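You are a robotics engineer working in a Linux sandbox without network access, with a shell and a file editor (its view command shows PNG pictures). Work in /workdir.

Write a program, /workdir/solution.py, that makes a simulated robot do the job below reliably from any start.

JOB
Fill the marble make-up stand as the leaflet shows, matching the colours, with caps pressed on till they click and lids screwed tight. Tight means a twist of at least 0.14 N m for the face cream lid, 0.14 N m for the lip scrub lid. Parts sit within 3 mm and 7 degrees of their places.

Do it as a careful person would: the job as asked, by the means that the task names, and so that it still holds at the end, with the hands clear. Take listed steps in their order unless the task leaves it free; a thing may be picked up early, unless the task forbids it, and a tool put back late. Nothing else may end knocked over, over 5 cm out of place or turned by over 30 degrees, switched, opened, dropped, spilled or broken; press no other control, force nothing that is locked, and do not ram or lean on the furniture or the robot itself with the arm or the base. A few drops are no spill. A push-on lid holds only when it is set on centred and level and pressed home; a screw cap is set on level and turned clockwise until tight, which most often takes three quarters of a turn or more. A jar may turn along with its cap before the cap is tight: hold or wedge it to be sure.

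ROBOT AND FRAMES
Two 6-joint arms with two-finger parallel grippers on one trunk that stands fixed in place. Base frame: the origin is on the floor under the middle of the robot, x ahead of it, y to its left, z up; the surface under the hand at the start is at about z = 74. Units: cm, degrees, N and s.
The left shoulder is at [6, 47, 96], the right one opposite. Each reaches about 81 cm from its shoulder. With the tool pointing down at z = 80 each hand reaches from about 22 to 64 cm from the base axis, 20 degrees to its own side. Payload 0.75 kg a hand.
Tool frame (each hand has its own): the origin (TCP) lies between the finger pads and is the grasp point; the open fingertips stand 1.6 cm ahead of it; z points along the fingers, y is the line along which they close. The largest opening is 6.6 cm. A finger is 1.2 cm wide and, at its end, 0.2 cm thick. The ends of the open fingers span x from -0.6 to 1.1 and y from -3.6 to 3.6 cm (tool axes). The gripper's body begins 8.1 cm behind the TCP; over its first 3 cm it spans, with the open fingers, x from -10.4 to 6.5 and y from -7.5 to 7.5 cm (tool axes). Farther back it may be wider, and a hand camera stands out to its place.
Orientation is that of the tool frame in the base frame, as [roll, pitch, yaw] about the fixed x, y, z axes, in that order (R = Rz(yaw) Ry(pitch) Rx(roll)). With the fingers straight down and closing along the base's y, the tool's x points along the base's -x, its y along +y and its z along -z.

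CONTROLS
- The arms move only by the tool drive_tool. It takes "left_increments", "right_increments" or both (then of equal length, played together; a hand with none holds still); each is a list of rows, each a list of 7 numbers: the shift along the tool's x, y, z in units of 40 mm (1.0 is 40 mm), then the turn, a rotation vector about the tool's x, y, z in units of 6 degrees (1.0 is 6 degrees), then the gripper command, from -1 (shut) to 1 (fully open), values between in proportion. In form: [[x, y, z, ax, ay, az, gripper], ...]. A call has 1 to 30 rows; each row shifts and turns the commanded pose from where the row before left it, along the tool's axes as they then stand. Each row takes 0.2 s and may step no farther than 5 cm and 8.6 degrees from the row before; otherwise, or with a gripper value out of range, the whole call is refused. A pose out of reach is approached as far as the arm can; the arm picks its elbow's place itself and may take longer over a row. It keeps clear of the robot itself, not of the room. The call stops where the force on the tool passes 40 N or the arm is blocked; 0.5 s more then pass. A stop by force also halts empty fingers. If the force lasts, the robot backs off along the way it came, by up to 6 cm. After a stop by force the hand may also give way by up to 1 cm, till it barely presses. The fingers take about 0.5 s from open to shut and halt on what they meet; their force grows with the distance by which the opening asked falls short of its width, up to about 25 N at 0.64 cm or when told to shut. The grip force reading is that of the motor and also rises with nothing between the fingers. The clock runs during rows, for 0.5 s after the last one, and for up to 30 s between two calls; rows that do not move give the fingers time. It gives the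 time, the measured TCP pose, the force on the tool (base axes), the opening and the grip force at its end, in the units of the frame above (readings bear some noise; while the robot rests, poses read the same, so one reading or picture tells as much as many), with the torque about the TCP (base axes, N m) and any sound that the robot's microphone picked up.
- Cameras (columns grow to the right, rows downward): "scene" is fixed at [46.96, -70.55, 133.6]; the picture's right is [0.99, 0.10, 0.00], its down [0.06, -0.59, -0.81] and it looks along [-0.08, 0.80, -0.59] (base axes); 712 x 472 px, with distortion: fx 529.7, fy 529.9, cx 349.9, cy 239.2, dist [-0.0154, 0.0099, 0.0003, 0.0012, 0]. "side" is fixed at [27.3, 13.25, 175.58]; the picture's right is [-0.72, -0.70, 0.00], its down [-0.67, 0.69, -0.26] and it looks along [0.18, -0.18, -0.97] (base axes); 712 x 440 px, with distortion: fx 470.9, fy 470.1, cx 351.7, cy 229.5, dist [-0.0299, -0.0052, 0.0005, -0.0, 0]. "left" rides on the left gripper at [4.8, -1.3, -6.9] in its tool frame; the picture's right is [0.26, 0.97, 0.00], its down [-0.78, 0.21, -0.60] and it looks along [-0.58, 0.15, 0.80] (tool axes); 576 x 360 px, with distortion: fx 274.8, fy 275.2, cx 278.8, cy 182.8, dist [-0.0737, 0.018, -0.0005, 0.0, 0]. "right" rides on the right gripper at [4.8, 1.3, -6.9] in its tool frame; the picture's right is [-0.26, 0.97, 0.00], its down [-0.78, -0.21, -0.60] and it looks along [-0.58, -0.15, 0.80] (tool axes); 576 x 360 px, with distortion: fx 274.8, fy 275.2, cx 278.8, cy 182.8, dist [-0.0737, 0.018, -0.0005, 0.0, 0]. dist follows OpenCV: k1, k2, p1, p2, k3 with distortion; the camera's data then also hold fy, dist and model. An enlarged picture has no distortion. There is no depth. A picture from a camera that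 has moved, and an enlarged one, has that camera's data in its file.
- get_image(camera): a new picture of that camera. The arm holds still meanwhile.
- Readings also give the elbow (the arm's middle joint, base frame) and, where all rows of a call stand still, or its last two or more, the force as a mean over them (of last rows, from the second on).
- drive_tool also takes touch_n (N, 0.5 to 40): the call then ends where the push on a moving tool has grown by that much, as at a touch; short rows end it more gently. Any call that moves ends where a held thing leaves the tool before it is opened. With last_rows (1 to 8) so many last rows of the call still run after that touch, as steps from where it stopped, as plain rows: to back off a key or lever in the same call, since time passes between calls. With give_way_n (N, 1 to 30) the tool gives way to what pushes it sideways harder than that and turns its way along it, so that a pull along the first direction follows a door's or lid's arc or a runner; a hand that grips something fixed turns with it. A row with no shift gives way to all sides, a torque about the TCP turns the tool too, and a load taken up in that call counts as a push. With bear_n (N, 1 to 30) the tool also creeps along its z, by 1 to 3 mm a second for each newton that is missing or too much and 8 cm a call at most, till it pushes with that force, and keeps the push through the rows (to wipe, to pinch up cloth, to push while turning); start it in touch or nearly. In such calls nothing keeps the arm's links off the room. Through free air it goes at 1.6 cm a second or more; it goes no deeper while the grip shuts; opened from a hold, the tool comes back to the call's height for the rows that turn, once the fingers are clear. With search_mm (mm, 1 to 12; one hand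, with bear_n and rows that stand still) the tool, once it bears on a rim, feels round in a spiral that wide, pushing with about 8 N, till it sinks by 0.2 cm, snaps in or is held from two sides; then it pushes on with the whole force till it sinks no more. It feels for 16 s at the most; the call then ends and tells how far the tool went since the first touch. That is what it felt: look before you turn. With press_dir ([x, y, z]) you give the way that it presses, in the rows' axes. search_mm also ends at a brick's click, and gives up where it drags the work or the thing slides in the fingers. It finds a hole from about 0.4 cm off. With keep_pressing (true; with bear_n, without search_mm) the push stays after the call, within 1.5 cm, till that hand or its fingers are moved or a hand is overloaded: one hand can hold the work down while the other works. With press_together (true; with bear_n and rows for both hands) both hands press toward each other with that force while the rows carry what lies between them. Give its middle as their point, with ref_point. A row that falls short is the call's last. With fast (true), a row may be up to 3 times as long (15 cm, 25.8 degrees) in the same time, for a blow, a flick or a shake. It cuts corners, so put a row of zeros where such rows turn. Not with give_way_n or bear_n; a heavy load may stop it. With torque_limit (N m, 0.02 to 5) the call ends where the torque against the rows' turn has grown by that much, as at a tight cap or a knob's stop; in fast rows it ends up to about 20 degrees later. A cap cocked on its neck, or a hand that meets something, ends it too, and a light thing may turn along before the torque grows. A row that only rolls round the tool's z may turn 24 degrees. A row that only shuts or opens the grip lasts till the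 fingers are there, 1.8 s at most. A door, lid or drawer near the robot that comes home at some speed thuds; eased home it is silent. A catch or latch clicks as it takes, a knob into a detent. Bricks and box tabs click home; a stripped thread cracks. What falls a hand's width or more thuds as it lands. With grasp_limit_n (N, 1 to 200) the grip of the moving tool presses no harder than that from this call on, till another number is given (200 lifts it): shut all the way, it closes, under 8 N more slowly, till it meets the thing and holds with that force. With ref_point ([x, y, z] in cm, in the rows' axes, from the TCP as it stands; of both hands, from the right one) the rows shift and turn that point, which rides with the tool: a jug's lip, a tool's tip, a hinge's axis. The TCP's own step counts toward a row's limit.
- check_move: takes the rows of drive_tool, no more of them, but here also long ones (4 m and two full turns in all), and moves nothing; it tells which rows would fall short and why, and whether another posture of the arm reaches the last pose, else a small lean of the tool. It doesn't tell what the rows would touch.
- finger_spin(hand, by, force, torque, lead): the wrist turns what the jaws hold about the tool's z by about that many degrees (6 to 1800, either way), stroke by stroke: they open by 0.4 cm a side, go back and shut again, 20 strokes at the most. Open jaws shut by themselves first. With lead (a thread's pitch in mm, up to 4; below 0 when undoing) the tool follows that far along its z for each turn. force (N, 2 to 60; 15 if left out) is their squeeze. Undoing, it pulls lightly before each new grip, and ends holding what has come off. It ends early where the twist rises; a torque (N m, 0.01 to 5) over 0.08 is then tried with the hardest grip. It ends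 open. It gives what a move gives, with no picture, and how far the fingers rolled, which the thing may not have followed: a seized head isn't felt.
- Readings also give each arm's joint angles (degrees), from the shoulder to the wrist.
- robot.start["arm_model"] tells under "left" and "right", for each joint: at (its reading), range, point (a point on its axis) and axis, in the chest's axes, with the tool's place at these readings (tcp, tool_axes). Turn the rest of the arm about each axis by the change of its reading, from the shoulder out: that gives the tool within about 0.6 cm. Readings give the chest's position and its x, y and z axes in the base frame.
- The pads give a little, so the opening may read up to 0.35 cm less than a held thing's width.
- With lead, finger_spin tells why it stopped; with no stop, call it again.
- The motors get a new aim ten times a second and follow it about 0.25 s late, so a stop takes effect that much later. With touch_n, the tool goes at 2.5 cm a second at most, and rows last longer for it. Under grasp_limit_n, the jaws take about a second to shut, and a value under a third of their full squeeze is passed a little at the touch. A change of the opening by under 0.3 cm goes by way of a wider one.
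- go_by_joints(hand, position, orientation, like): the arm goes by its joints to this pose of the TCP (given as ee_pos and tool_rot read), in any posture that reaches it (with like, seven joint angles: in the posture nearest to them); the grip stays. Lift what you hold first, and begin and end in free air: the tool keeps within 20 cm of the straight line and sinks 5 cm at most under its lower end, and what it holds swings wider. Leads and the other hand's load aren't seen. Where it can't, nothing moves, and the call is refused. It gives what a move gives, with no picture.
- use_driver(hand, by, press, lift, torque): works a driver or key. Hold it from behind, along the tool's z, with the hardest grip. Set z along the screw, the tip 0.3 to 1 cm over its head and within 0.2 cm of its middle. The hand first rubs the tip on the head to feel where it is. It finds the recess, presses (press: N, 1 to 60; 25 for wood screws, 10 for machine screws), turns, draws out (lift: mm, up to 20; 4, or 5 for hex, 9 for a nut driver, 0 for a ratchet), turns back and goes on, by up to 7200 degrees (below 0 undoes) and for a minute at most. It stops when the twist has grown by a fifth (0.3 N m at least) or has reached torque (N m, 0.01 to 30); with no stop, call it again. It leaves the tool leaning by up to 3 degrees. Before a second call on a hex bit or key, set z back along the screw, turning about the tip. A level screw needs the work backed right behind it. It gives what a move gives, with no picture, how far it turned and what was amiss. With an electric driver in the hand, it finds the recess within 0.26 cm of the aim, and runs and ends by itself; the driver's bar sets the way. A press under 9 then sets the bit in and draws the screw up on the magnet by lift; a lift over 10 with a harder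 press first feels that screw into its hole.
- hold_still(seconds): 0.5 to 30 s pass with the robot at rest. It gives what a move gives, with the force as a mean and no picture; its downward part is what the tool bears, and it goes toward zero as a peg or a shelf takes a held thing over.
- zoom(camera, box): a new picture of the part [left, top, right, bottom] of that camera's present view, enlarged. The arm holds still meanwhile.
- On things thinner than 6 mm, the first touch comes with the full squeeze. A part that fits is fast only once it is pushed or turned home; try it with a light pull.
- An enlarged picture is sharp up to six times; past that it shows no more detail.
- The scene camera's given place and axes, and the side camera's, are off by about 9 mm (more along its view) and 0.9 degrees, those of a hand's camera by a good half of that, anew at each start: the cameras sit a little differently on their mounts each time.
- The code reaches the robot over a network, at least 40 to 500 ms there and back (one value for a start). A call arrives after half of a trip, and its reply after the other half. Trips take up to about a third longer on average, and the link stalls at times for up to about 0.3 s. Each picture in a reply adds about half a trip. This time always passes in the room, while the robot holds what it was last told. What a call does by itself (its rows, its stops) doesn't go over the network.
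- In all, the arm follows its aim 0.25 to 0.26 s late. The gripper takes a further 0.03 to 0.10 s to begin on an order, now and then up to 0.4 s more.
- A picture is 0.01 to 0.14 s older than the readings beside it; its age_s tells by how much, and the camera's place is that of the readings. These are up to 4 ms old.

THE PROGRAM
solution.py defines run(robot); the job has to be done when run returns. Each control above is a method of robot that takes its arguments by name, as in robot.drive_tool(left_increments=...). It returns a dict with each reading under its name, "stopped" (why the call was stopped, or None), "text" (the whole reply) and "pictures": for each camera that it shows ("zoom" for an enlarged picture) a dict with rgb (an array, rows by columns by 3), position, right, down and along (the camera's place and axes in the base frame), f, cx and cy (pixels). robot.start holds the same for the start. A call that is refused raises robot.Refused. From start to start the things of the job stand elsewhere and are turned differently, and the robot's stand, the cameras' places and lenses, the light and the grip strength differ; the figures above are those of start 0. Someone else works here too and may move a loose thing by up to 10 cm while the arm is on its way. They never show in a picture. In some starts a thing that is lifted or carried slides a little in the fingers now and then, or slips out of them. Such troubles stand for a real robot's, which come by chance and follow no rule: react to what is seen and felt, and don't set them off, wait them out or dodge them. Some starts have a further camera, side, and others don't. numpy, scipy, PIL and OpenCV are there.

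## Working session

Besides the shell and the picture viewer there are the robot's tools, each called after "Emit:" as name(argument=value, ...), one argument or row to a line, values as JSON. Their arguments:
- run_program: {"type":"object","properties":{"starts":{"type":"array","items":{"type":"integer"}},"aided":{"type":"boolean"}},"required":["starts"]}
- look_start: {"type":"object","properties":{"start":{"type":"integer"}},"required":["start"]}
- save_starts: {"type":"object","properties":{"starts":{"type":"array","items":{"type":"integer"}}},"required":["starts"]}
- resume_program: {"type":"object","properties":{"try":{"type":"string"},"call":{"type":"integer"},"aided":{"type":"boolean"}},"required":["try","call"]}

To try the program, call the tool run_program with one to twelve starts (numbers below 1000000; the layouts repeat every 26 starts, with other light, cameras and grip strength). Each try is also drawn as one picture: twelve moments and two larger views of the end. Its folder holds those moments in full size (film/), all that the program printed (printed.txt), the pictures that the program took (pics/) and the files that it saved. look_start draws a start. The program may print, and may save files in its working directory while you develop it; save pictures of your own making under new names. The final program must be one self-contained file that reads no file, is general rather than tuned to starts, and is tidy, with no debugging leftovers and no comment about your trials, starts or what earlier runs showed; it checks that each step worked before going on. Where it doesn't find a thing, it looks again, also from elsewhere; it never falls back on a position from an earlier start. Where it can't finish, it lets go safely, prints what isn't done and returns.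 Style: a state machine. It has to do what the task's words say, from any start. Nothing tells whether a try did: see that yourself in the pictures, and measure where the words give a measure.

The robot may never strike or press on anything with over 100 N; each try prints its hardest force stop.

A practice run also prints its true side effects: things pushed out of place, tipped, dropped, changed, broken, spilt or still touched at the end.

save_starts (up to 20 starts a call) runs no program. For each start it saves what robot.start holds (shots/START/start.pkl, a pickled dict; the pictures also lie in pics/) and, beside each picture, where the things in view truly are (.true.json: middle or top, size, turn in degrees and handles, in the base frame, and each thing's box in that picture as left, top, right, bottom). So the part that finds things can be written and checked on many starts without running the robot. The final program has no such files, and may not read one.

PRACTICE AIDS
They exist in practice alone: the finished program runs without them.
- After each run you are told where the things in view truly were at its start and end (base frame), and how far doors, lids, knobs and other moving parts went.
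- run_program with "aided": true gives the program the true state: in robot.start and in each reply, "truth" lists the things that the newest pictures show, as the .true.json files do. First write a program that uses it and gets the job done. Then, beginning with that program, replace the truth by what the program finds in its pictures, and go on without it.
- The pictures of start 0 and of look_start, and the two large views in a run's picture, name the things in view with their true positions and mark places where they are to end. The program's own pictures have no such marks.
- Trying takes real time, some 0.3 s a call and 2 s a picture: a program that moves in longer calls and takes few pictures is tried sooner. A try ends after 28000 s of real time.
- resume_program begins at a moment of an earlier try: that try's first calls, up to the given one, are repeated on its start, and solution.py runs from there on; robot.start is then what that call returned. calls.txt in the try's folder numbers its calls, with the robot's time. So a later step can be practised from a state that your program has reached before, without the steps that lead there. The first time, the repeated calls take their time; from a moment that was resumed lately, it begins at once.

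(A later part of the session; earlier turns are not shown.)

```bash
cd /workdir && cat src/50_arm.py src/65_sighting.py
```

```text
# ---------------------------------------------------------------------- arms

# What the readings may be off by: the joints' zeros, their sag under the arm's
# weight, the shoulder's place and the hand camera's seat.
ERROR_SIGMA = np.r_[[0.03] * 6, [0.007] * 4, [0.1] * 3, 0.5, 0.5, 1.0, [0.01] * 3]
# How far the command must lead a joint before friction lets it follow.
PLAY = radians([0.22, 0.65, 0.08, 0, 0, 0])
# How freely each joint may be used for steering.
STEERING = radians([1, 0.15, 0.4, 1, 1, 1])
FREE_PUSH = 4.5     # friction alone reads as up to this upward force
# Degrees of the elbow: nearly straight, the arm reads its friction as a great force.
LEAST_ELBOW, EASY_ELBOW = 23, 33
ASTRAY = radians(12)
WIDEST = 6.6
WHOLE_PICTURE = (0, 0, 576, 360)
SIGHT = rot_y(radians(-16)) @ UP


class Arm:
    """An arm: its readings, where its hand truly is, and how to move it."""

    def __init__(self, robot, side):
        self.robot, self.side = robot, side
        self.sign = 1 if side == "left" else -1
        self.shoulder = np.add(robot.start["chest position"], robot.start["arm_model"][side]["point"][1])
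        picture = robot.start["pictures"][side]
        self.seat = inverse(read_pose(robot.start, side)) @ camera_frame(picture)
        self.focal, self.principal = 0.97 * picture["f"], np.array([picture["cx"], picture["cy"]])
        self.errors = np.zeros(len(ERROR_SIGMA))
        self.base = np.eye(4)
        self.gain = np.ones(3)
        self.lag, self.strain = np.zeros(6), np.zeros(6)
        self.grip = WIDEST
        self.heard = ""
        self.read(robot.start)

    def read(self, reply):
        self.reply = reply
        self.q = backward(self.shoulder, read_pose(reply, self.side))
        self.opening = reply[self.side + "_opening"]
        self.push = reply[self.side + "_contact_force"][2]
        self.roll_torque = -read_pose(reply, self.side)[:3, 2] @ reply[self.side + "_torque"]
        self.wrist_flipped = reply[self.side + "_joint angles"][5] < 0

    def pose_at(self, q, errors=None):
        e = self.errors if errors is None else errors
        return self.base @ forward(self.shoulder + e[10:13], q + e[:6] + np.r_[0, e[6:10], 0] * gravity_load(q))

    def mount(self, errors=None):
        return self.seat @ twist((self.errors if errors is None else errors)[13:19])

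    def joints_for(self, T):
        e = self.errors
        q = backward(self.shoulder + e[10:13], inverse(self.base) @ T) - e[:6]
        return q - np.r_[0, e[6:10], 0] * gravity_load(q)

    def margin(self, T):
        return joint_margin(self.joints_for(T))

    def elbow_at(self, T):
        return math.degrees(self.joints_for(T)[2])

    def within_reach(self, T):
        """The pose, if need be with the fingers tilted outwards so that the elbow stays bent."""
        axis = rot_z(self.bearing(T[:3, 3]))[:, 1]
        poses = [turned(T, rot_vec(-radians(degrees) * axis), T[:3, 3]) for degrees in range(30)]
        return next((pose for pose in poses if self.elbow_at(pose) > EASY_ELBOW), T)

    def links(self, q):
        """Points along the upper arm and the forearm."""
        elbow = self.shoulder + (rot_z(q[0]) @ rot_y(q[1] + ELBOW_SET))[:, 2] * UPPER_ARM
        wrist = apply(self.pose_at(q), -HAND * UP)
        return np.vstack([np.linspace(self.shoulder, elbow, 7), np.linspace(elbow, wrist, 7)])

    @property
    def pose(self):
        return self.pose_at(self.q)

    def bearing(self, point):
        return heading(point - self.shoulder)

    def gaze(self, target, swing, tilt, distance, roll=0.0):
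        """The tool pose that shows a point clear of the fingers. Angles in degrees."""
        azimuth = self.bearing(target) + self.sign * radians(swing)
        R = tool_axes(azimuth, radians(tilt)) @ rot_z(self.sign * radians(roll))
        return frame(R, target - R @ (SIGHT * distance + self.seat[:3, 3]))

    def reachable_gaze(self, target, swing, tilt, distance, roll=0.0, lowest=TABLE_Z + 14):
        """The gaze nearest to the one asked for that the arm can take up, high enough over the table."""
        changes = itertools.product((0, 5, 10, 15, 20, 30, 40), (0, 3, 6, 10, 15), (1, 0.6, 0.3))
        for more_tilt, farther, share in sorted(changes, key=lambda c: c[0] + 2 * c[1] - 30 * c[2]):
            T = self.gaze(target, swing * share, min(tilt + more_tilt, 55), distance + farther, roll)
            if self.margin(T) > 2 and T[2, 3] > lowest:
                return T
        return None

    def box_around(self, point, radius):
        """The part of the picture that shows so many cm around a point."""
        local = apply(inverse(self.pose @ self.mount()), point)
        size = np.array(WHOLE_PICTURE[2:]) / 2
        half = size * np.clip(self.focal * radius / local[2] / size[1], 0.2, 1)
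        middle = np.clip(self.principal + self.focal * local[:2] / local[2], half, 2 * size - half)
        return (*(middle - half), *(middle + half))

    def look(self, box=WHOLE_PICTURE):
        picture = self.robot.zoom(camera=self.side, box=[float(b) for b in box])["pictures"]["zoom"]
        view = View(picture, self.gain)
        self.gain = view.gain
        view.q = backward(self.shoulder, camera_frame(picture) @ inverse(self.seat))
        view.opening = self.opening
        self.register(view)
        return view

    def register(self, view):
        """Gives a view of this hand's camera its place, and masks the fingers out."""
        view.tool = self.pose_at(view.q)
        view.pose = view.tool @ self.mount()
        fingers = view.cover(finger_shape(view.opening), inverse(self.mount()), grow=int(view.f / 90))
        view.clear = 1 - fingers

    def drive(self, path, still=0):
        """Leads the arm through joint readings, with each command ahead by the joints' play."""
        before, T = self.q, forward(self.shoulder, self.q + self.lag)
        grip = float(np.clip(2 * self.grip / WIDEST - 1, -1, 1))
        rows = []
        for q in path:
            self.lag = np.where(np.abs(q - before) > 1e-4, np.sign(q - before) * PLAY, self.lag)
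            before, aim = q, forward(self.shoulder, q + self.lag)
            whole = untwist(inverse(T) @ aim)
            for left in range(int(max(norm(whole[:3]) / 4.5, norm(whole[3:]) / radians(8))) + 1, 0, -1):
                step = untwist(inverse(T) @ aim) / left
                rows.append([*map(float, step[:3] / 4), *map(float, np.degrees(step[3:]) / 6), grip])
                T = T @ twist(step)
        rows += [[0.0] * 6 + [grip]] * still
        for i in range(0, len(rows), 30):
            reply = self.robot.drive_tool(**{self.side + "_increments": rows[i:i + 30]})
            self.read(reply)
            self.heard += str(reply.get("heard", ""))
            if reply["stopped"]:
                self.lag, self.strain = np.zeros(6), np.zeros(6)
                raise Trouble(reply["stopped"])
        if path and np.abs(self.q - path[-1]).max() > ASTRAY:
            self.lag, self.strain = np.zeros(6), np.zeros(6)
            raise Trouble("the arm doesn't get there")

    def unflip(self, T):
        """Goes to a pose in the usual posture, with the wrist bent the usual way."""
        q = self.joints_for(T)
        T, (yaw, shoulder, elbow, forearm, pitch, roll) = forward(self.shoulder, q), np.degrees(q).tolist()
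        position, turn = T[:3, 3].tolist(), Rotation.from_matrix(T[:3, :3]).as_euler("xyz", degrees=True).tolist()
        like = [-self.sign * yaw, shoulder, 0.0, elbow, -self.sign * forearm, pitch, -self.sign * roll]
        self.read(self.robot.go_by_joints(hand=self.side, position=position, orientation=turn, like=like))
        self.lag = np.zeros(6)

    def travel(self, T):
        """Moves by the joints, on a way that doesn't sag below its ends."""
        start, goal = self.pose, self.joints_for(T)
        turn = np.degrees(np.abs(goal - self.q).max())
        count = int(max(norm(T[:3, 3] - start[:3, 3]) / 2.2, turn / 2.6)) + 2
        path = []
        for share in (1 - np.cos(np.linspace(0, np.pi, count + 1)[1:])) / 2:
            P = self.pose_at(self.q + share * (goal - self.q))
            P[2, 3] = max(P[2, 3], start[2, 3] + share * (T[2, 3] - start[2, 3]))
            path.append(self.joints_for(P))
        self.drive(path)

    def slide(self, T):
        """Moves in a straight line."""
        start = self.pose
        move = untwist(inverse(start) @ T)
        count = int(max(norm(move[:3]), np.degrees(norm(move[3:])) / 4)) + 1
        self.drive([self.joints_for(between(start, T, (i + 1) / count)) for i in range(count)])

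    def swing(self, centre, degrees):
        """Turns the hand about the vertical through a point."""
        start, count = self.pose, int(abs(degrees) / 4) + 1
        angles = np.linspace(0, radians(degrees), count + 1)[1:]
        self.drive([self.joints_for(turned(start, rot_z(a), centre)) for a in angles], still=1)

    def jacobian(self, point):
        """How a point of the hand shifts, and how the hand turns, with each joint."""
        P = self.pose
        moved = [self.pose_at(self.q + 1e-4 * e) for e in np.eye(6)]
        changes = [np.r_[apply(M, point) - apply(P, point), vec_rot(M[:3, :3] @ P[:3, :3].T)] for M in moved]
        return np.array(changes).T / 1e-4

    def nudge(self, T, point, drop, slack=0.0):
        """One step down, which also steers a point of the hand over its place in the pose T.

        The shoulder has much play, so it is never turned back; the wrist makes up for it."""
        J, miss = self.jacobian(point), -self.offset(T, point)[:2]
        miss *= 0.55 * np.clip(1 - slack / (norm(miss) + 1e-9), 0, 1)
        turn = 0.5 * vec_rot(T[:3, :3] @ self.pose[:3, :3].T)
        weights = 1 / np.r_[0.01, 0.01, 0.03, [radians(0.5)] * 3]
        plain = np.linalg.solve(J, [0, 0, -drop, 0, 0, 0])
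        damping = 1 / STEERING
        low = np.r_[-np.inf, 0, [-np.inf] * 4]
        step = lsq_linear(np.vstack([J * weights[:, None], np.diag(damping)]),
                          np.r_[np.r_[miss, -drop, turn] * weights, plain * damping], (low, np.inf)).x
        aim = self.q + step
        self.drive([aim - step / 2, aim])
        self.strain = (self.strain + aim - self.q) * (self.push > FREE_PUSH)

    def offset(self, T, point):
        return apply(self.pose, point) - apply(T, point)

    def lower(self, T, point, height=0.0, force=6.5, slack=0.0):
        """Steps down till a point of the hand is so high over its place in T, or till the hand bears with a force."""
        for _ in range(70):
            left = self.offset(T, point)[2] - height
            if left < 0.1:
                return True
            if self.push > force:
                break
            self.nudge(T, point, min(0.3, 0.75 * left), slack)
        return False

    def centre(self, T, point, within, lowest):
        """Steers sideways, till the point is well over its place or has sunk too low for that."""
        for _ in range(6):
            d = self.offset(T, point)
            if norm(d[:2]) < within or d[2] < lowest:
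                break
            self.nudge(T, point, 0.0)

    def ease_off(self):
        """Takes back what the command has run ahead of a hand that bears on something."""
        if self.strain.any():
            self.drive([self.q - share * self.strain for share in (0.3, 0.6, 0.8)])
        self.strain = np.zeros(6)

    def open_to(self, width):
        self.grip = width
        self.drive([], still=5)

    def holds_something(self):
        return self.grip == 0 and self.opening > 0.5

    def clicked(self):
        return "snap" in self.heard or "click" in self.heard


class Sighting:
    """A held part near its goal, seen by the holding hand's camera and by the other's.

    It measures how the part sits in the fingers, and where the stand and the part's base are."""

    def __init__(self, scene, views, part, held, base):
        self.scene, self.views, self.part, self.held, self.base = scene, views, part, held, base
        self.tool = views[0].tool
        fingers = finger_shape(views[0].opening)
        for view in views[1:]:
            view.clear = view.clear * (1 - view.cover(fingers, inverse(view.pose) @ self.tool, grow=4))
        self.sigma = [0.15, 0.15, 0.01, 0.4, 0.05, 0.4, 0.02, 0.12, 0.05, 0.05, 0.05, 0.03, 0.03]
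        self.sigma += ([0.03] * 3 + [0.0015] * 3 + [part.gloss()] * 2) * len(views)

    def stand(self, x):
        return self.scene.stand @ standing(x[0], x[1], 0, x[2])

    def slipped(self, slip):
        return frame(p=PAD) @ twist(slip) @ frame(p=-PAD) @ self.held

    def base_pose(self, x):
        seat = self.stand(x) @ inverse(self.scene.stand) @ self.base.pose
        return seat @ twist(np.r_[x[9:11], 0, x[11:13], 0])

    def items(self, k):
        """What a view shows: the stand, the held part and its base, if any."""
        scene, view, part, base = self.scene, self.views[k], self.part, self.base
        pose = self.tool @ self.held
        beside = 1 - view.cover(part.shape, inverse(view.pose) @ pose, grow=5)

        def eye(x):
            return twist(x[13 + 8 * k:19 + 8 * k]) @ inverse(view.pose)
        yield view, stand_shape(scene.colours), lambda x: eye(x) @ self.stand(x), scene.bare(view, part) * beside
        yield (view, part.shape, lambda x: squeezed(eye(x) @ self.tool @ self.slipped(x[3:9]), x[19 + 8 * k]),
               scene.clear_for(view, part, pose))
        if base:
            yield (view, base.shape, lambda x: squeezed(eye(x) @ self.base_pose(x), x[20 + 8 * k]),
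                   scene.clear_for(view, base, base.pose) * beside)

    def fit(self):
        """Fits all; tells the share of the outline that agrees for the stand, the part and the base."""
        rows = [list(self.items(k)) for k in range(len(self.views))]
        items = [item for row in rows for item in row]
        self.x = fit_contours(items, self.sigma, (14, 8, 4, 3)).x
        DEBUG.held(self, items)
        return [agreement(column, self.x) for column in zip(*rows)]

    def search(self):
        """Tries out how the part may have slid and tipped between the pads."""
        def mark(slip):
            return self.scene.likeness(self.views, self.part, self.tool @ self.slipped(slip)) or 0
        along = self.held[:3, 2]
        slips = [np.r_[along * slide + np.cross(along, (0, 1, 0)) * aside, 0, radians(tip), 0]
                 for slide in np.arange(-2.1, 1.3, 0.3) for aside in (-0.4, 0, 0.4) for tip in range(-40, 41, 8)]
        self.held = self.slipped(max(slips, key=mark))
```

```bash
cd /workdir && cat src/20_shapes.py src/60_scene.py; cat exp/debug.py exp/head.py
```

```text
# -------------------------------------------------------------------- shapes
# A shape is a list of convex pieces, each a cloud of points in the frame of
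# the thing: origin in the middle of its foot, z up. Lengths are in cm. A flat
# piece has a face, which is the direction from which it can be seen.

Piece = namedtuple("Piece", "colour points face edges_above")
ALL_EDGES, NO_EDGES = -math.inf, math.inf

TABLE_Z = 74.0
STAND_HALF = (13.5, 7.5)
STAND_HEIGHT = 3.0
STICK_COLOURS = ("red", "orange", "pink", "purple", "brown")
POT_COLOURS = ("teal", "yellow")


def lathe(colour, profile, edges_above=ALL_EDGES, face=None, sides=48):
    a = np.linspace(0, 2 * np.pi, sides, endpoint=False)
    rings = [np.c_[r * np.cos(a), r * np.sin(a), np.full(sides, z)] for r, z in profile]
    return Piece(colour, np.vstack(rings), face, edges_above)


def rounded_box(colour, half, height, radius):
    points = []
    for k in range(4):
        corner = rot_z(k * np.pi / 2)
        for a in np.linspace(0, np.pi / 2, 5):
            for b in np.linspace(0, np.pi / 2, 4):
                x, y = half - radius + radius * np.cos(b) * np.array([np.cos(a), np.sin(a)])
                rise = radius * (1 - np.sin(b))
                points += [corner @ [x, y, rise], corner @ [x, y, height - rise]]
    return Piece(colour, np.array(points), None, ALL_EDGES)


def label(colour, u, v, width, depth):
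    corners = [(u + i * width / 2, v + j * depth / 2, STAND_HEIGHT) for i in (-1, 1) for j in (-1, 1)]
    return Piece(colour, np.array(corners), UP, ALL_EDGES)


def shape_of(kind, colour):
    glossy = "glossy " + colour
    if kind == "lipstick":
        return [lathe(glossy, [(0.94, 0), (1, 0.06), (1, 3.1), (0.9, 3.2)]),
                lathe("gold", [(0.74, 3.2), (0.74, 5.2)], NO_EDGES),
                lathe(colour, [(0.58, 5.3), (0.58, 5.55), (0.45, 6.07), (0.15, 6.28)])]
    if kind == "cap":
        return [lathe(glossy, [(1, 0), (1, 3.7), (0.9, 3.8)])]
    if kind == "pot":
        strip = np.array([(2.1, y, z) for y in (-1.72, 1.72) for z in (1.57, 2.55)])
        sides = [rot_z(k * np.pi / 2) for k in range(4)]
        return [rounded_box(colour, 2.1, 2.9, 0.3),
                lathe(colour, [(1.48, 2.9), (1.48, 3.55), (1.35, 3.7)]),
                lathe("grey", [(1.29, 3.71)], face=UP),
                *(Piece("printed grey", strip @ R.T, R[:, 0], NO_EDGES) for R in sides)]
    if kind == "lid":
        return [lathe(colour, [(1.95, 0), (1.95, 1.38), (1.86, 1.48)])]
    return [lathe("black", [(0.98, 0), (1.08, 0.1), (1.08, 3.7)]),
            lathe("gold", [(1.15, 3.7), (1.15, 4.9)], NO_EDGES),
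            lathe("brown", [(1.05, 4.9), (1.5, 6.2), (1.65, 7.1), (1.42, 7.8), (0.3, 8.1)])]


# The stand's places from left to right, seen from the robot: the lipsticks'
# holes and the pots' pockets, each with a coloured label in front of it.
Place = namedtuple("Place", "kind spot label_spot label_size colours")
PLACES = [Place("lipstick", (u, 4.0), (u, 1.6), (2.6, 1.3), STICK_COLOURS) for u in (-10, -5, 0, 5, 10)]
PLACES += [Place("pot", (u, -3.2), (u, -6.4), (4.0, 1.0), POT_COLOURS) for u in (-7.5, 7.5)]
BRUSH_SPOT = (0.0, -3.2)


def stand_shape(colours):
    corners = [(i * STAND_HALF[0], j * STAND_HALF[1], z) for i in (-1, 1) for j in (-1, 1) for z in (0, STAND_HEIGHT)]
    labels = [label(c, *place.label_spot, *place.label_size) for c, place in zip(colours, PLACES) if c]
    return labels + [Piece("grey", np.array(corners), None, STAND_HEIGHT - 0.01)]


# A finger's sections: z, the span of x, and the span of y beyond half the opening.
FINGER = [(1.46, -0.105, 0.88, 0.0, 0.17), (-3.0, -1.72, 1.77, 0.45, 2.15), (-6.0, -3.0, 3.0, 0.7, 3.4),
          (-8.1, -3.0, 3.0, 0.7, 3.4)]


def finger_shape(opening):
    pieces = []
    for side in (1, -1):
        rings = [[(x, side * (opening / 2 + y), z) for x in (x0, x1) for y in (y0, y1)]
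                 for z, x0, x1, y0, y1 in FINGER]
        pieces.append(Piece("black", np.array(rings[0] + rings[1]), None, -2.7))
        pieces.append(Piece("black", np.array(rings[1] + rings[2]), None, NO_EDGES))
    return pieces


# ----------------------------------------------------------------- the scene

# Where the fingers take a part: the height of their pads, its width there, how
# far they open for it, and the degrees between the sides they can come from.
Grip = namedtuple("Grip", "height width opening pitch")
# A kind of part: its height, the radius of its foot and of its widest place,
# the height of its foot in the stand or on its base, how far it goes down from
# the first touch to there, and its grips; the second is for when it has fallen.
Kind = namedtuple("Kind", "height foot radius seat entry grips")
KINDS = {
    "lipstick": Kind(6.3, 1.0, 1.0, 1.5, 1.5, [Grip(4.5, 1.48, 3.0, 10), Grip(1.5, 2.0, 3.4, 10)]),
    "cap": Kind(3.8, 1.0, 1.0, 3.2, 3.1, [Grip(2.7, 2.0, 3.4, 10), Grip(1.1, 2.0, 3.4, 10)]),
    "pot": Kind(3.7, 2.1, 2.85, 1.8, 1.2, [Grip(2.6, 4.2, 5.6, 90), Grip(1.2, 4.2, 5.6, 90)]),
    "lid": Kind(1.5, 1.95, 1.95, 2.9, 0.8, [Grip(1.15, 3.9, 5.2, 10), Grip(0.35, 3.9, 5.2, 10)]),
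    "brush": Kind(8.1, 1.1, 1.65, 1.4, 1.6, [Grip(7.3, 3.3, 4.8, 10), Grip(3.0, 2.16, 3.6, 10)]),
}
STEPS = tuple(KINDS)
BASES = {"cap": "lipstick", "lid": "pot"}
LEAFLET_HALF, LEAFLET_LEAN = 21.0, radians(30)
WORK_AREA = ((22, 85), (-58, 58))
MOST_TROUBLES, MOST_PARKINGS = 12, 4
LIKE_ENOUGH = 0.5
UNEVEN = 0.13       # the shades in an open end differ by more than this share


class Part:
    def __init__(self, kind, colour):
        self.kind, self.colour = kind, colour
        self.name = "brush" if kind == "brush" else f"{colour} {kind}"
        self.size = KINDS[kind]
        self.whole = self.shape = shape_of(kind, colour)
        self.pose = self.base = None
        self.last = np.array([45.0, 0.0, TABLE_Z])
        self.placed = self.doubtful = False
        self.decoys, self.shunned = [], []
        self.right_way = 0.0
        self.troubles = self.losses = self.searches = self.parkings = 0

    @property
    def wanted(self):
        """Whether it is still to be put in its place, and worth another try."""
        return not self.placed and self.troubles < MOST_TROUBLES

    @property
    def movable(self):
        """Whether it may be parked out of the way once more."""
        return self.wanted and self.parkings < MOST_PARKINGS

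    @property
    def fallen(self):
        return lean(self.pose) > 15

    @property
    def grips(self):
        return self.size.grips if self.fallen else self.size.grips[:1]

    def middle(self, pose=None):
        return apply(self.pose if pose is None else pose, UP * self.size.height / 2)

    def heights(self, pose):
        """The z of its lowest and of its highest point."""
        z = apply(pose, np.vstack([piece.points for piece in self.whole]))[:, 2]
        return z.min(), z.max()

    def resting(self, R, spot):
        """The pose in which it rests, turned so, with its middle over a spot."""
        pose = frame(R, spot - R[:, 2] * self.size.height / 2)
        return shifted(pose, UP * (spot[2] - self.heights(pose)[0]))

    def laid(self, spot, yaw):
        return self.resting(rot_z(yaw) @ rot_y(radians(85.3 if self.kind == "brush" else 90)), spot)

    def flipped(self, pose):
        return self.levelled(pose @ frame(rot_y(np.pi), UP * self.size.height))

    def stances(self, fallen):
        """Groups of like poses in which it may rest. Caps and lids have the same outline either way up."""
        upright = [standing(0, 0, 0, yaw) for yaw in radians([0, 22, 45, 67] if self.kind == "pot" else [0])]
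        if not fallen:
            return [upright]
        yaws = radians(range(0, 180 if self.base else 360, 15))
        groups = [upright] + [[self.laid(np.zeros(3), yaw) for yaw in some] for some in yaws.reshape(-1, 6)]
        return groups + [[self.flipped(pose) for pose in upright]] * (self.kind == "pot")

    def levelled(self, pose):
        """The same pose to the eye; where it leans much, with its y as level as can be."""
        if plumb(pose):
            return pose
        spin = heading(-pose[2, :2])
        if self.kind == "pot":
            spin -= wrap(spin, np.pi / 2)
        return pose @ frame(rot_z(spin))

    def seen_in(self, view, pose, slimmer=0.0):
        return squeezed(inverse(view.pose) @ pose, slimmer)

    def gloss(self):
        """The sigma of the share by which the part may look too slim."""
        return 0.04 if self.kind in ("lipstick", "cap", "brush") else 0.01

    def sunk(self, depth):
        """What shows of the part when it stands so deep in a hole."""
        return [piece._replace(points=np.maximum(piece.points, (-9, -9, depth)),
                               edges_above=max(piece.edges_above, depth + 0.01)) for piece in self.whole]


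class Scene:
    """What is known of the table: the stand, the leaflet behind it and the parts."""

    def __init__(self):
        self.stand = self.leaflet = self.colours = None
        self.parts = [Part(kind, c) for kind in ("lipstick", "cap") for c in STICK_COLOURS]
        self.parts += [Part(kind, c) for kind in ("pot", "lid") for c in POT_COLOURS]
        self.parts.append(Part("brush", "brown"))
        for part, other in itertools.permutations(self.parts, 2):
            if (other.kind, other.colour) == (BASES.get(part.kind), part.colour):
                part.base = other

    def goal_of(self, part):
        if part.base:
            under = part.base.pose if part.base.placed else self.goal_of(part.base)
            return under @ standing(0, 0, part.size.seat)
        spot = BRUSH_SPOT if part.kind == "brush" else PLACES[self.colours.index(part.colour)].spot
        return self.stand @ standing(*spot, part.size.seat)

    def known(self, *without):
        return [part for part in self.parts if part.pose is not None and part not in without]

    def note(self, part, pose, placed=False):
        part.pose, part.placed = pose, placed
        if pose is not None:
            part.last = pose[:3, 3]
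        part.shape = part.sunk(part.size.entry) if placed and not part.base else part.whole

    def move_stand(self, stand):
        for part in self.parts:
            if part.placed:
                part.pose = stand @ inverse(self.stand) @ part.pose
        self.stand = stand

    def over_stand(self, points, margin=0.0):
        local = apply(inverse(self.stand), points)
        return np.all(np.abs(local[..., :2]) < np.add(STAND_HALF, margin), axis=-1)

    def on_free_table(self, points):
        (x0, x1), (y0, y1) = WORK_AREA
        x, y = points[..., 0], points[..., 1]
        local = apply(inverse(self.leaflet), points)
        behind = (np.abs(local[..., 0]) < LEAFLET_HALF) & (local[..., 1] > 0)
        return (x > x0) & (x < x1) & (y > y0) & (y < y1) & ~behind & ~self.over_stand(points)

    def find_leaflet(self, views):
        """Finds the leaflet's lower edge: table in front of it, paper behind."""
        (x0, x1), (y0, y1) = WORK_AREA
        x, y = np.meshgrid(np.arange(x0, x1 + 10, 0.5), np.arange(y0, y1, 0.5))
        grid = np.stack([x, y, np.full_like(x, TABLE_Z)], axis=-1)
        paper, count = np.zeros_like(x), np.full_like(x, 0.3)
        for view in views:
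            local = apply(inverse(view.pose), grid)
            uv = view.project(local)
            seen = view.inside(uv) * (local[..., 2] > 1) * sample(view.clear, uv)
            paper += seen * (view.share_at("grey", uv) - view.share_at("table", uv))
            count += seen
        paper = np.where(self.over_stand(grid, 3.5), -1, paper / count)
        along = np.linspace(-LEAFLET_HALF, LEAFLET_HALF, 29)
        strips = np.array([[(u, v, 0) for u in along] for v in (0.6, 1.5, -0.6, -1.5)])
        best = (-np.inf, None)
        for yaw in radians(np.arange(-125, -54, 2)):
            points = grid[::2, ::2].reshape(-1, 1, 3) + (strips @ rot_z(yaw).T).reshape(-1, 3)
            values = sample(paper, (points[..., :2] - (x0, y0)) / 0.5).reshape(-1, 2, 2 * len(along)).mean(axis=2)
            scores = values[:, 0] - values[:, 1]
            k = scores.argmax()
            if scores[k] > best[0]:
                best = (scores[k], frame(rot_z(yaw), grid[::2, ::2].reshape(-1, 3)[k]))
        self.leaflet = best[1]

    def find_stand(self, view):
        """Finds the stand anew, wherever it has been pushed."""
        found, guess = match_labels(view, [[colour] for colour in self.colours])
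        if len(found) < 4:
            return False

        def moved(x):
            return guess @ standing(x[0], x[1], 0, x[2])
        item = (view, stand_shape(self.colours), lambda x: inverse(view.pose) @ moved(x), self.bare(view))
        fit = fit_contours([item], [0.5, 0.5, 0.05], (8, 5, 3))
        if fit.share > 0.5:
            self.move_stand(moved(fit.x))
        return fit.share > 0.5

    def bare(self, view, *without):
        """The pixels that show none of the known parts."""
        clear = view.clear
        for part in self.known(*without):
            clear = clear * (1 - view.cover(part.shape, inverse(view.pose) @ part.pose, grow=4))
        return clear

    def strange(self, view, *without):
        """The pixels that show neither known parts nor the stand's labels."""
        labels = stand_shape(self.colours)[:-1]
        return self.bare(view, *without) * (1 - view.cover(labels, inverse(view.pose) @ self.stand, grow=2))

    def clear_for(self, view, part, pose):
        """The pixels in which nothing known can hide the part."""
        clear, eye = view.clear, view.pose[:3, 3]
        distance = norm((part.middle(pose) - eye)[:2])
        for other in self.known(part):
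            if norm((other.middle() - eye)[:2]) < distance - 1.5 or (other.base is part and other.placed):
                clear = clear * (1 - view.cover(other.shape, inverse(view.pose) @ other.pose, grow=2))
        if part.base and part.base.placed and norm((pose - self.goal_of(part))[:3, 3]) < 1:
            # A cap or lid can't be told from its base of the same colour.
            under = view.cover(part.base.shape, inverse(view.pose) @ part.base.pose, grow=3)
            clear = clear * (1 - under * (1 - view.cover(part.shape, inverse(view.pose) @ pose)))
        beside, seen_from = apply(inverse(self.stand), [part.middle(pose), eye])[:, :2] / STAND_HALF
        outside = np.abs(beside) > 1
        if outside.any() and np.all((np.sign(beside) * seen_from < 1)[outside]):
            clear = clear * (1 - view.cover(stand_shape(self.colours)[-1:], inverse(view.pose) @ self.stand, grow=2))
        return clear

    def likeness(self, views, part, pose, masks=None):
        """How well the views show a part in a pose; None where they can't tell."""
        masks = masks or [view.clear for view in views]
        marks = np.array([v.likeness(part.shape, part.seen_in(v, pose), mask) for v, mask in zip(views, masks)])
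        weights = np.sqrt(marks[:, 1]) * (0.3 + marks[:, 0])
        return float(np.average(marks[:, 0], weights=weights)) if weights.any() else None
< truncated lines 317-328 >
...t.seen_in(v, moved(x), x[6]), self.clear_for(v, part, pose))
                 for v in views]
        scale = max(v.f / norm(middle - v.pose[:3, 3]) for v in views)
        reach = int(np.clip(max(across, upright) * scale, 4, 24))
        sigma = [across, across, upright, tipping, tipping, 0.25, part.gloss()]
        return part.levelled(moved(fit_contours(items, sigma, (reach, reach // 2 + 1, 3)).x))

    def guesses(self, view, part, clear, fallen):
        """Poses in which a part may rest behind the patches of its colour, each with its likeness."""
        shares = {"lipstick": (0.25, 0.5, 0.9), "cap": (0.5, 0.9), "pot": (0.3, 0.6), "lid": (0.6,), "brush": (0.85,)}
        floors = [(TABLE_Z, self.on_free_table)] + [(TABLE_Z + STAND_HEIGHT, self.over_stand)] * fallen
        blobs = zip(*view.blobs(part.colour, clear))
        for (pixel, size), (level, borne), stances in itertools.product(blobs, floors, part.stances(fallen)):
            tries = []
            for stance, share in itertools.product(stances, shares[part.kind]):
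                anchor = apply(stance, UP * share * part.size.height)
                (point,), (area,) = view.on_level(pixel, level + anchor[2])
                pose = shifted(stance, point - anchor)
                if (0.4 if fallen else 0.15) * part.size.foot ** 2 < size * area < 80 and borne(part.middle(pose)):
                    tries.append((self.likeness([view], part, pose) or 0, pose))
            mark, pose = max(tries, key=lambda guess: guess[0], default=(0, None))
            if mark > 0.27:
                yield mark, pose

    def offers(self, views, part, masks, fallen=False):
        """The poses in which the views may show a part, each with its likeness."""
        guesses = [(mark, pose, view) for view, mask in zip(views, masks)
                   for mark, pose in self.guesses(view, part, mask, fallen)]
        tried = []
        for _, pose, view in sorted(guesses, key=lambda guess: -guess[0]):
            ends = apply(pose, [(0, 0, 0), UP * part.size.height])
            if len(tried) < (30 if fallen else 5) and all(norm(ends - other) > 1.4 for other in tried):
                tried.append(ends)
                pose = self.refine([view], part, pose, 1.0)
                if self.apart(part, pose):
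                    yield self.shown(views, part, pose) or 0, pose

    def apart(self, part, pose):
        return all(norm((part.middle(pose) - other.middle())[:2]) > 0.8 * (part.size.foot + other.size.foot)
                   for other in self.known(part))

    def spot(self, views, fallen=False):
        """Looks in the views for the parts whose places aren't known."""
        DEBUG.keep(self, views)
        masks = [self.strange(view) for view in views]
        offers = [(mark, pose, part) for part in self.parts if part.pose is None
                  for mark, pose in self.offers(views, part, masks, fallen)
                  if mark > LIKE_ENOUGH and all(norm(part.middle(pose) - decoy) > 2.5 for decoy in part.decoys)]
        for mark, pose, part in sorted(offers, key=lambda offer: -offer[0]):
            if part.pose is None and self.apart(part, pose):
                best = [view for view in views if (self.shown([view], part, pose) or 0) > LIKE_ENOUGH]
                self.note(part, self.refine(best or views, part, pose, 0.4))
                part.doubtful, part.right_way = fallen, 0.0
                DEBUG.found(self, part, mark)

    def study(self, views, part):
        """The pose in which close views from several sides show a part, if they do."""
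        def mark(pose):
            return self.shown(views, part, pose) or 0
        if not views:
            return None
        near = [lathe(None, [(6, -3), (6, 4)])], frame(p=part.middle())
        masks = [self.strange(view, part) * view.cover(near[0], inverse(view.pose) @ near[1]) for view in views]
        offers = self.offers(views, part, masks, fallen=True)
        poses = [pose for _, pose in sorted(offers, key=lambda offer: -offer[0])[:5]] + [part.pose]
        poses = [self.refine(views, part, pose, 0.5) for pose in poses]
        poses = sorted((pose for pose in poses if self.apart(part, pose)), key=mark, reverse=True)
        if not poses:
            return None
        pose = poses[0]
        for free in poses[:3]:
            for _ in range(3):
                free = self.refine(views, part, free, 0.6, 0.6, 0.3)
            if mark(free) > mark(pose) + 0.06:
                pose = free
        if part.base and pose[:3, 2] @ part.pose[:3, 2] < 0:
            pose = part.flipped(pose)
        DEBUG.studied(self, views, part, pose, mark(pose), mark(poses[0]))
        return pose if mark(pose) > LIKE_ENOUGH else None

    def confirm(self, views, part, least=LIKE_ENOUGH):
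        """Refines a part's pose, or notes it as lost where the views show it no longer; tells which."""
        pose = self.refine(views, part, part.pose, 0.6)
        mark = self.shown(views, part, pose)
        DEBUG.seen(views[0], part, pose, mark)
        if mark is not None and mark < least * (1 if part.losses < 2 else 0.8):
            part.losses += 1
            self.note(part, None)
        elif mark is not None:
            self.note(part, pose)
        return part.pose is not None

    def review(self, views, part):
        """Looks at the loose neighbours of a part that may have knocked against them."""
        for other in self.known(part):
            if not other.placed and norm(other.middle() - part.middle()) < 12:
                self.confirm(views, other)

    def closed(self, view, part, pose):
        """Whether the top of a cap or lid in this pose looks closed (up to 1) or open (down to -1)."""
        pose = self.refine([view], part, pose, 0.3, 0.3)
        x, y = np.meshgrid(*[np.linspace(-1, 1, 41)] * 2)
        face = np.stack([x * part.size.foot, y * part.size.foot, np.full_like(x, part.size.height)], axis=-1)
        uv = view.project(apply(inverse(view.pose) @ pose, face))
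        seen = view.inside(uv) & (sample(self.clear_for(view, part, pose), uv) > 0.5)
        shades = np.log(np.sum(sample(cv2.GaussianBlur(view.rgb, (0, 0), 1), uv) * view.gain, axis=2) + 24)
        shifts = itertools.product(np.linspace(-0.2, 0.2, 5), repeat=2)
        discs = [np.hypot(x - a, y - b) < 0.7 for a, b in shifts]
        spreads = [unevenness(x[disc & seen], y[disc & seen], shades[disc & seen])
                   for disc in discs if seen[disc].mean() > 0.8]
        DEBUG.end(self, view, part, pose, uv, spreads)
        if not spreads or (self.shown([view], part, pose) or 0) < LIKE_ENOUGH:
            return 0.0
        return float(np.clip((UNEVEN - min(spreads)) / 0.1, -1, 1))

    def update(self, view, *without):
        """Notes loose parts that the view shows in new places, or no longer in their old ones; tells of any."""
        loose = [part for part in self.known(*without) if not part.placed]
        marks = {part: self.shown([view], part, part.pose) for part in loose}
        gone = [part for part in loose if marks[part] is not None and marks[part] < 0.15]
        for part in gone:
            self.note(part, None)
        clear = self.strange(view)
        for part in (part for part in loose if marks[part] is None):
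            for mark, pose in self.offers([view], part, [clear]):
                if mark > 0.7 and norm(pose[:3, 3] - part.pose[:3, 3]) > 2:
                    self.note(part, pose)
                    gone.append(part)
        DEBUG.updated(view, self, gone, marks)
        return bool(gone)
import resource,pickle,time,traceback
np.set_printoptions(precision=1,suppress=True,linewidth=170)
class Debug:
    def __init__(s): s.n=0;s.job=None;s.T={};s.t0=time.time()
    def tname(s,p):
        pre={'teal':'face cream','yellow':'lip scrub'}
        return 'powder brush' if p.kind=='brush' else f'{pre[p.colour]} {p.kind}' if p.colour in pre else f'{p.colour} lipstick'+(' cap' if p.kind=='cap' else '')
    def reply(s): return max((a.reply for a in s.job.arms),key=lambda r:r['time_s'])
    def truth(s,name):
        t=[t for t in s.reply().get('truth') or [] if t['name']==name];return t[0] if t else s.T.get(name)
    def say(s,*a): print('   ',*a)
    def rel(s,part):
        t=s.truth(s.tname(part))
        return f"TRUE {t['centre']} foot {t['foot_top_z'][0]} tilt {t['tilt']} yaw {t['yaw']}" if t else ''
    def state(s,job,state):
        s.job=job;L=job.leg;s.st=state.name
        if state.name=='PICK': print(f"== t={s.reply()['time_s']} real={time.time()-s.t0:.0f} cpu={time.process_time():.0f} mem={resource.getrusage(0).ru_maxrss//1024} PICK {job.part.name} at {job.part.pose[:3,3]} lean {lean(job.part.pose):.0f} {L.arm.side} cost {L.cost:.1f} tilt {np.degrees(np.arctan2(-L.pick[2,0],-L.pick[2,2])):.0f} grip {L.grip.height} halt {None if L.halt is None else (L.halt[:3,3],round(lean(L.halt)))}")
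        elif state.name in('SEARCH','RECOVER','EXAMINE','SET_DOWN','INSPECT','FINISH'): print('==',s.reply()['time_s'],state.name,job.part and job.part.name,job.part and s.rel(job.part))
    def trouble(s,e):
        if not isinstance(e,Trouble): print(traceback.format_exc())
        print('!!',s.reply().get('heard',''),end=' ')
    def hand(s,job,tag):
        a=job.arm;r=a.reply;o=a.offset(job.tool,job.held[:3,3])*10 if tag in('gate','down','pressed') else ''
        print('   ',tag,o,'op',a.opening,'push',a.push,s.rel(job.part),a.heard)
    def turn(s,job,total):
        t=s.truth(s.tname(job.part));a=job.arm
        if a.roll_torque>.17 or total%120==0: print('    turn',total,'tw %.2f'%a.roll_torque,(t['foot_top_z'][0],t['yaw'],t['tilt']) if t else '',a.reply.get('heard',''))
    def draw(s,v,shape,T,im,col=(0,255,0)):
        for p in shape:
            P=apply(T,p.points)
            if P[:,2].min()<.5: continue
            uv,h=v.outline(P); cv2.polylines(im,[np.round(np.clip(uv[h],-1e4,1e4)*16).astype(np.int32)],True,col,1,cv2.LINE_AA,4)
    def image(s,v): return np.clip(v.rgb*v.gain*1.25,0,255).astype(np.uint8).copy()
    def save(s,ims,tag):
        s.n+=1;h=min(i.shape[0] for i in ims);cv2.imwrite(f'd{s.n:03d}_{tag}.jpg'.replace(' ','_'),np.hstack([i[:h][::-1,::-1] for i in ims])[...,::-1]);return f'd{s.n}'
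    def seen(s,v,part,pose,mark):
        im=s.image(v);s.draw(v,part.shape,part.seen_in(v,pose),im)
        print('    seen',mark and round(mark,2),(pose-part.pose)[:3,3]*10,s.save([im],'seen_'+part.name))
    def seat(s,views,part,pose,mark,off):
        ims=[s.image(v) for v in views]
        for v,im in zip(views,ims): s.draw(v,part.shape,part.seen_in(v,pose),im)
        print('    seat',mark and round(mark,2),off[:3]*10,'lean %.1f'%lean(pose),s.save(ims,'seat_'+part.name))
    def found(s,scene,part,mark):
        t=s.truth(s.tname(part));e=norm(part.middle()-t['centre']) if t else -1
        if s.job.part or e>.3 or mark<.6: print('    found',part.name,'%.2f'%mark,part.middle(),'lean %.0f'%lean(part.pose),'err %.2f'%e,s.rel(part))
    def updated(s,v,scene,gone,marks):
        low={p.name:round(m,2) for p,m in marks.items() if m is not None and m<.4}
        if gone or low:
            im=s.image(v)
            for p in scene.known(): s.draw(v,p.shape,p.seen_in(v,p.pose),im)
            print('    update gone',[(p.name,s.rel(p)) for p in gone],low,s.save([im],'update'))
    def held(s,S,items):
        ims=[s.image(v) for v in S.views];sh=[];x=S.x
        for v,shape,pose,clear in items:
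            im=ims[S.views.index(v)];s.draw(v,shape,pose(x),im);c=v.contour(shape,pose(x),3,clear);sh.append(f'{(np.abs(v.misfit(c,pose(x)))<1.5).sum()}/{c.offered}')
            for p in c.found: cv2.circle(im,tuple(np.round(p).astype(int)),1,(255,0,255),-1)
        P=S.tool@S.slipped(x[3:9]);t=s.truth(s.tname(S.part));St=s.truth('marble make-up stand');e=''
        if t and St: e=f"err {(S.part.middle(P)-t['centre']-(S.stand(x)[:3,3]+UP*1.5-St['centre']))*10} truetilt {t['tilt']}"
        print('    held stand',x[:2]*10,'slip',x[3:6]*10,np.degrees(x[6:9]),*(['base',x[9:11]*10,np.degrees(x[11:13])] if S.base else []),*sh,'lean %.1f'%lean(P),e,s.save(ims,'held_'+S.part.name))
    def studied(s,scene,views,part,pose,mark,m0):
        t=s.truth(s.tname(part));ims=[s.image(v) for v in views]
        for v,im in zip(views,ims): s.draw(v,part.shape,part.seen_in(v,pose),im)
        print('    studied',part.name,len(views),'%.2f %.2f'%(mark,m0),part.middle(pose),'lean %.0f yaw %.0f'%(lean(pose),np.degrees(heading(pose[:,2]))),s.rel(part),s.save(ims,'study_'+part.name))
    def end(s,scene,v,part,pose,uv,spreads):
        im=s.image(v);s.draw(v,part.shape,part.seen_in(v,pose),im);im[:123,:123]=cv2.resize(sample(s.image(v),uv),(123,123))
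        n=s.save([im],'end_'+part.name);print('    end',spreads and '%.2f'%min(spreads),n)
        pickle.dump(dict(rgb=v.rgb,gain=v.gain,uv=uv),open(n+'_end.pkl','wb'))
    def keep(s,scene,views):
        s.k=getattr(s,'k',0)+1
        if s.k<2 and views: pickle.dump(dict(views=[dict(pic=v.pic,gain=v.gain,pose=v.pose,tool=v.tool,clear=v.clear>.5,opening=v.opening) for v in views],truth=dict(s.T),stand=scene.stand,leaflet=scene.leaflet,colours=scene.colours,parts=[(p.pose,p.placed) for p in scene.parts]),open(f'views{s.k:02d}.pkl','wb'))
    def watch(s,arm,r):
        job=s.job
        if not job: return
        held=s.tname(job.part) if job.part and job.leg and (job.held is not None or s.st in('TIGHTEN','RELEASE')) else None
        for t in r.get('truth') or []:
            n=t['name'];o=s.T.get(n);s.T[n]=t
            if n==held:
                if arm is job.arm and job.held is not None and s.st in('PICK','CARRY','AIM'):
                    rel=apply(inverse(arm.pose),t['centre'])
                    if s.inhand is not None and norm(rel-s.inhand)>(1.2 if s.st=='CARRY' else .45): print('    ~~',r['time_s'],s.st,'INHAND',n,(rel-s.inhand)*10,t['centre'],'tilt',t['tilt'],'op',arm.opening,'stop',r['stopped'],r.get('heard',''))
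                    s.inhand=rel
            elif o and (norm(np.subtract(t['centre'],o['centre']))>.35 or abs(t['tilt']-o['tilt'])>8): print('    ~~',r['time_s'],s.st,'MOVED',n,o['centre'],'->',t['centre'],'tilt',t['tilt'],'yaw',t['yaw'],r.get('heard',''))
        if not held: s.inhand=None
        if r.get('stopped'): print('    ~~',r['time_s'],'STOP',r['stopped'],'op',arm.opening,'tcp',arm.pose[:3,3],r.get('heard',''))
DEBUG=Debug();DEBUG.inhand=None;DEBUG.st=''
_read=Arm.read
def _rd(a,r): _read(a,r);DEBUG.watch(a,r)
Arm.read=_rd
_vi=View.__init__
def _v(v,pic,gain): _vi(v,pic,gain);v.pic=dict(rgb=v.rgb,f=pic['f'],cx=pic['cx'],cy=pic['cy'])
View.__init__=_v
_run=run
def run(robot):
    try: _run(robot)
    finally: print(' '*2500)
import os,sys
print('numpy loaded before:','numpy' in sys.modules,os.environ.get('OMP_NUM_THREADS'),os.environ.get('OPENBLAS_NUM_THREADS'),os.cpu_count())
os.environ['OMP_NUM_THREADS']=os.environ['OPENBLAS_NUM_THREADS']='1'
import cv2;cv2.setNumThreads(1)
```

```bash
cd /workdir && ls runs/027_start138 | head; cat runs/027_start138/printed.txt; sed -n 1030,1090p runs/027_start138/calls.txt | cut -c1-250
```

```text
calls.txt
film
film.png
pics
printed.txt
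solution.py
pick, yellow pot: it is no longer there
aim, teal lid: it can't be made out in the fingers
put, teal lid: it doesn't go in
carry, teal lid: it sits too askew in the fingers
aim, teal lid: it can't be made out in the fingers
put, teal lid: it doesn't go in
put, teal lid: it doesn't go in
put, teal lid: it doesn't go in
aim, teal lid: it can't be made out in the fingers
aim, teal lid: it can't be made out in the fingers
carry, teal lid: it sits too askew in the fingers
tighten, teal lid: the fingers meet something
pick, teal pot: it is no longer there
pick, teal lid: the fingers haven't got it
Not done: teal pot, teal lid
1030 1581.4 s drive_tool
1031 1582.4 s drive_tool
1032 1583.4 s drive_tool
1033 1584.3 s drive_tool
1034 1585.3 s drive_tool
1035 1585.4 s zoom
1036 1587.1 s drive_tool
1037 1588.9 s drive_tool
1038 1591.9 s drive_tool
1039 1594.9 s drive_tool
1040 1599.9 s drive_tool
1041 1600.0 s zoom
1042 1600.2 s zoom
1043 1601.9 s drive_tool
1044 1602.0 s zoom
1045 1602.1 s zoom
1046 1603.5 s drive_tool
1047 1604.5 s drive_tool
1048 1605.5 s drive_tool
1049 1606.5 s drive_tool
1050 1607.4 s drive_tool
1051 1608.4 s drive_tool
1052 1609.4 s drive_tool
1053 1610.4 s drive_tool
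1054 1611.7 s drive_tool
1055 1612.7 s drive_tool
1056 1613.7 s drive_tool
1057 1614.7 s drive_tool
1058 1615.7 s drive_tool
1059 1616.7 s drive_tool
1060 1617.7 s drive_tool
1061 1618.7 s drive_tool
1062 1619.7 s drive_tool
1063 1620.9 s drive_tool
1064 1622.3 s drive_tool
1065 1623.2 s drive_tool
1066 1623.2 s zoom
1067 1623.4 s zoom
1068 1624.8 s drive_tool
1069 1625.8 s drive_tool
1070 1626.8 s drive_tool
1071 1627.8 s drive_tool
1072 1628.8 s drive_tool
1073 1629.7 s drive_tool
1074 1630.7 s drive_tool
1075 1631.7 s drive_tool
1076 1632.7 s drive_tool
1077 1633.7 s drive_tool
1078 1634.7 s drive_tool
1079 1635.7 s drive_tool
1080 1636.8 s drive_tool
1081 1638.2 s drive_tool
1082 1639.0 s drive_tool
1083 1639.1 s zoom
1084 1639.3 s zoom
1085 1641.1 s drive_tool
1086 1642.0 s drive_tool
1087 1643.0 s drive_tool
1088 1644.0 s drive_tool
1089 1645.0 s drive_tool
1090 1646.0 s drive_tool
```

```bash
cd /workdir && cat > solution.py <<'E'
def show(r):
    for k in ("time_s","left_ee_pos","left_tool_rot","left_contact_force","left_opening","left_joint angles","right_ee_pos","right_tool_rot","right_contact_force","right_opening","right_joint angles","heard"):
        print(k, r.get(k))
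    for t in r.get("truth") or []:
        if "face cream" in t["name"] or "stand" in t["name"]:
            print({k:t[k] for k in t if k in ("name","centre","foot_top_z","tilt","yaw")})
def run(robot):
    show(robot.start)
    r=robot.get_image(camera="scene")
    for t in r.get("truth") or []:
        if "face cream" in t["name"] or "stand" in t["name"]:
            print({k:t[k] for k in t if k in ("name","centre","foot_top_z","tilt","yaw")})
E
```

```text
(no output)
```

Emit:
resume_program(
  try="027_start138",
  call=1062,
  aided=true,
)

```text
start 138: the program ran to its end; ended at 1620 s after 1 calls; force stops 0; side effects: mu teal lid is still touched; picture: runs/028_start138/film.png
truly, at the start (base frame, cm): marble make-up stand middle [56.1, 5.9, 75.5], turned -101.0 degrees; red lipstick middle [39.8, 21.2, 77.2], turned -106.0 degrees; orange lipstick middle [48.1, 35.4, 77.2], turned -76.0 degrees; pink lipstick middle [39.7, 16.7, 77.2], turned -91.0 degrees; purple lipstick middle [43.2, 26.1, 77.2], turned -114.0 degrees; brown lipstick middle [54.8, 35.6, 77.2], turned -100.0 degrees; face cream pot middle [59.4, -19.0, 75.8], turned -73.0 degrees; lip scrub pot middle [61.1, 29.1, 75.8], turned -118.0 degrees; powder brush middle [67.6, -17.3, 78.1], turned -55.0 degrees; red lipstick cap middle [43.1, -8.6, 75.9], turned -122.0 degrees; orange lipstick cap middle [43.5, -14.1, 75.9], turned -61.0 degrees; pink lipstick cap middle [42.4, -26.3, 75.9], turned -115.0 degrees; purple lipstick cap middle [52.6, -22.0, 75.9], turned -91.0 degrees; brown lipstick cap middle [59.5, -12.7, 75.9], turned -115.0 degrees; face cream lid middle [67.5, 34.1, 74.7], turned -91.0 degrees; lip scrub lid middle [62.9, -28.6, 74.7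], turned -78.0 degrees
truly, at the end (base frame, cm): marble make-up stand middle [56.1, 5.9, 75.5], turned -101.0 degrees; red lipstick middle [62.0, 15.0, 78.6], turned -23.0 degrees; orange lipstick middle [61.0, 10.0, 78.6], turned 0.0 degrees; pink lipstick middle [60.0, 5.2, 78.6], turned -125.0 degrees; purple lipstick middle [59.0, 0.3, 78.6], turned 169.0 degrees; brown lipstick middle [58.0, -4.7, 78.6], turned -179.0 degrees; face cream pot middle [54.5, 13.9, 77.6], turned -11.0 degrees; lip scrub pot middle [51.5, -0.8, 77.6], turned 169.0 degrees; powder brush middle [67.6, -17.3, 78.1], turned -55.0 degrees; red lipstick cap middle [62.0, 15.0, 80.6], turned -111.0 degrees; orange lipstick cap middle [61.0, 10.0, 80.6], turned 27.0 degrees; pink lipstick cap middle [60.0, 5.2, 80.6], turned -7.0 degrees; purple lipstick cap middle [59.0, 0.3, 80.6], turned -23.0 degrees; brown lipstick cap middle [58.0, -4.7, 80.6], turned -80.0 degrees; face cream lid middle [54.6, 13.9, 80.1], turned -109.0 degrees; lip scrub lid middle [62.9, -28.6, 74.7], turned -78.0 degrees
time_s 1619.7
left_ee_pos [54.55, 13.98, 81.24]
left_tool_rot [-178.5, 25.7, 152.5]
left_contact_force [-3.6, 3.0, 6.8]
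left_opening 3.69
left_joint angles [34.8, 41.4, 0.0, 79.4, -3.0, 33.6, 9.0]
right_ee_pos [44.04, -2.09, 97.93]
right_tool_rot [-179.0, 32.6, -127.2]
right_contact_force [-2.7, -3.5, 0.3]
right_opening 6.6
right_joint angles [49.5, 26.3, 0.0, 74.3, 1.1, 46.8, -3.6]
heard None
{'name': 'marble make-up stand', 'centre': [56.1, 5.9, 75.5], 'yaw': -101.0, 'tilt': 0, 'foot_top_z': [74.0, 77.0]}
{'name': 'face cream pot', 'centre': [54.5, 13.9, 77.6], 'yaw': -11.0, 'tilt': 0, 'foot_top_z': [75.8, 79.5]}
{'name': 'face cream lid', 'centre': [54.6, 13.9, 80.2], 'yaw': -109.0, 'tilt': 2, 'foot_top_z': [79.3, 81.0]}
{'name': 'marble make-up stand', 'centre': [56.1, 5.9, 75.5], 'yaw': -101.0, 'tilt': 0, 'foot_top_z': [74.0, 77.0]}
{'name': 'face cream pot', 'centre': [54.5, 13.9, 77.6], 'yaw': -11.0, 'tilt': 0, 'foot_top_z': [75.8, 79.5]}
{'name': 'face cream lid', 'centre': [54.6, 13.9, 80.1], 'yaw': -109.0, 'tilt': 2, 'foot_top_z': [79.3, 81.0]}
```

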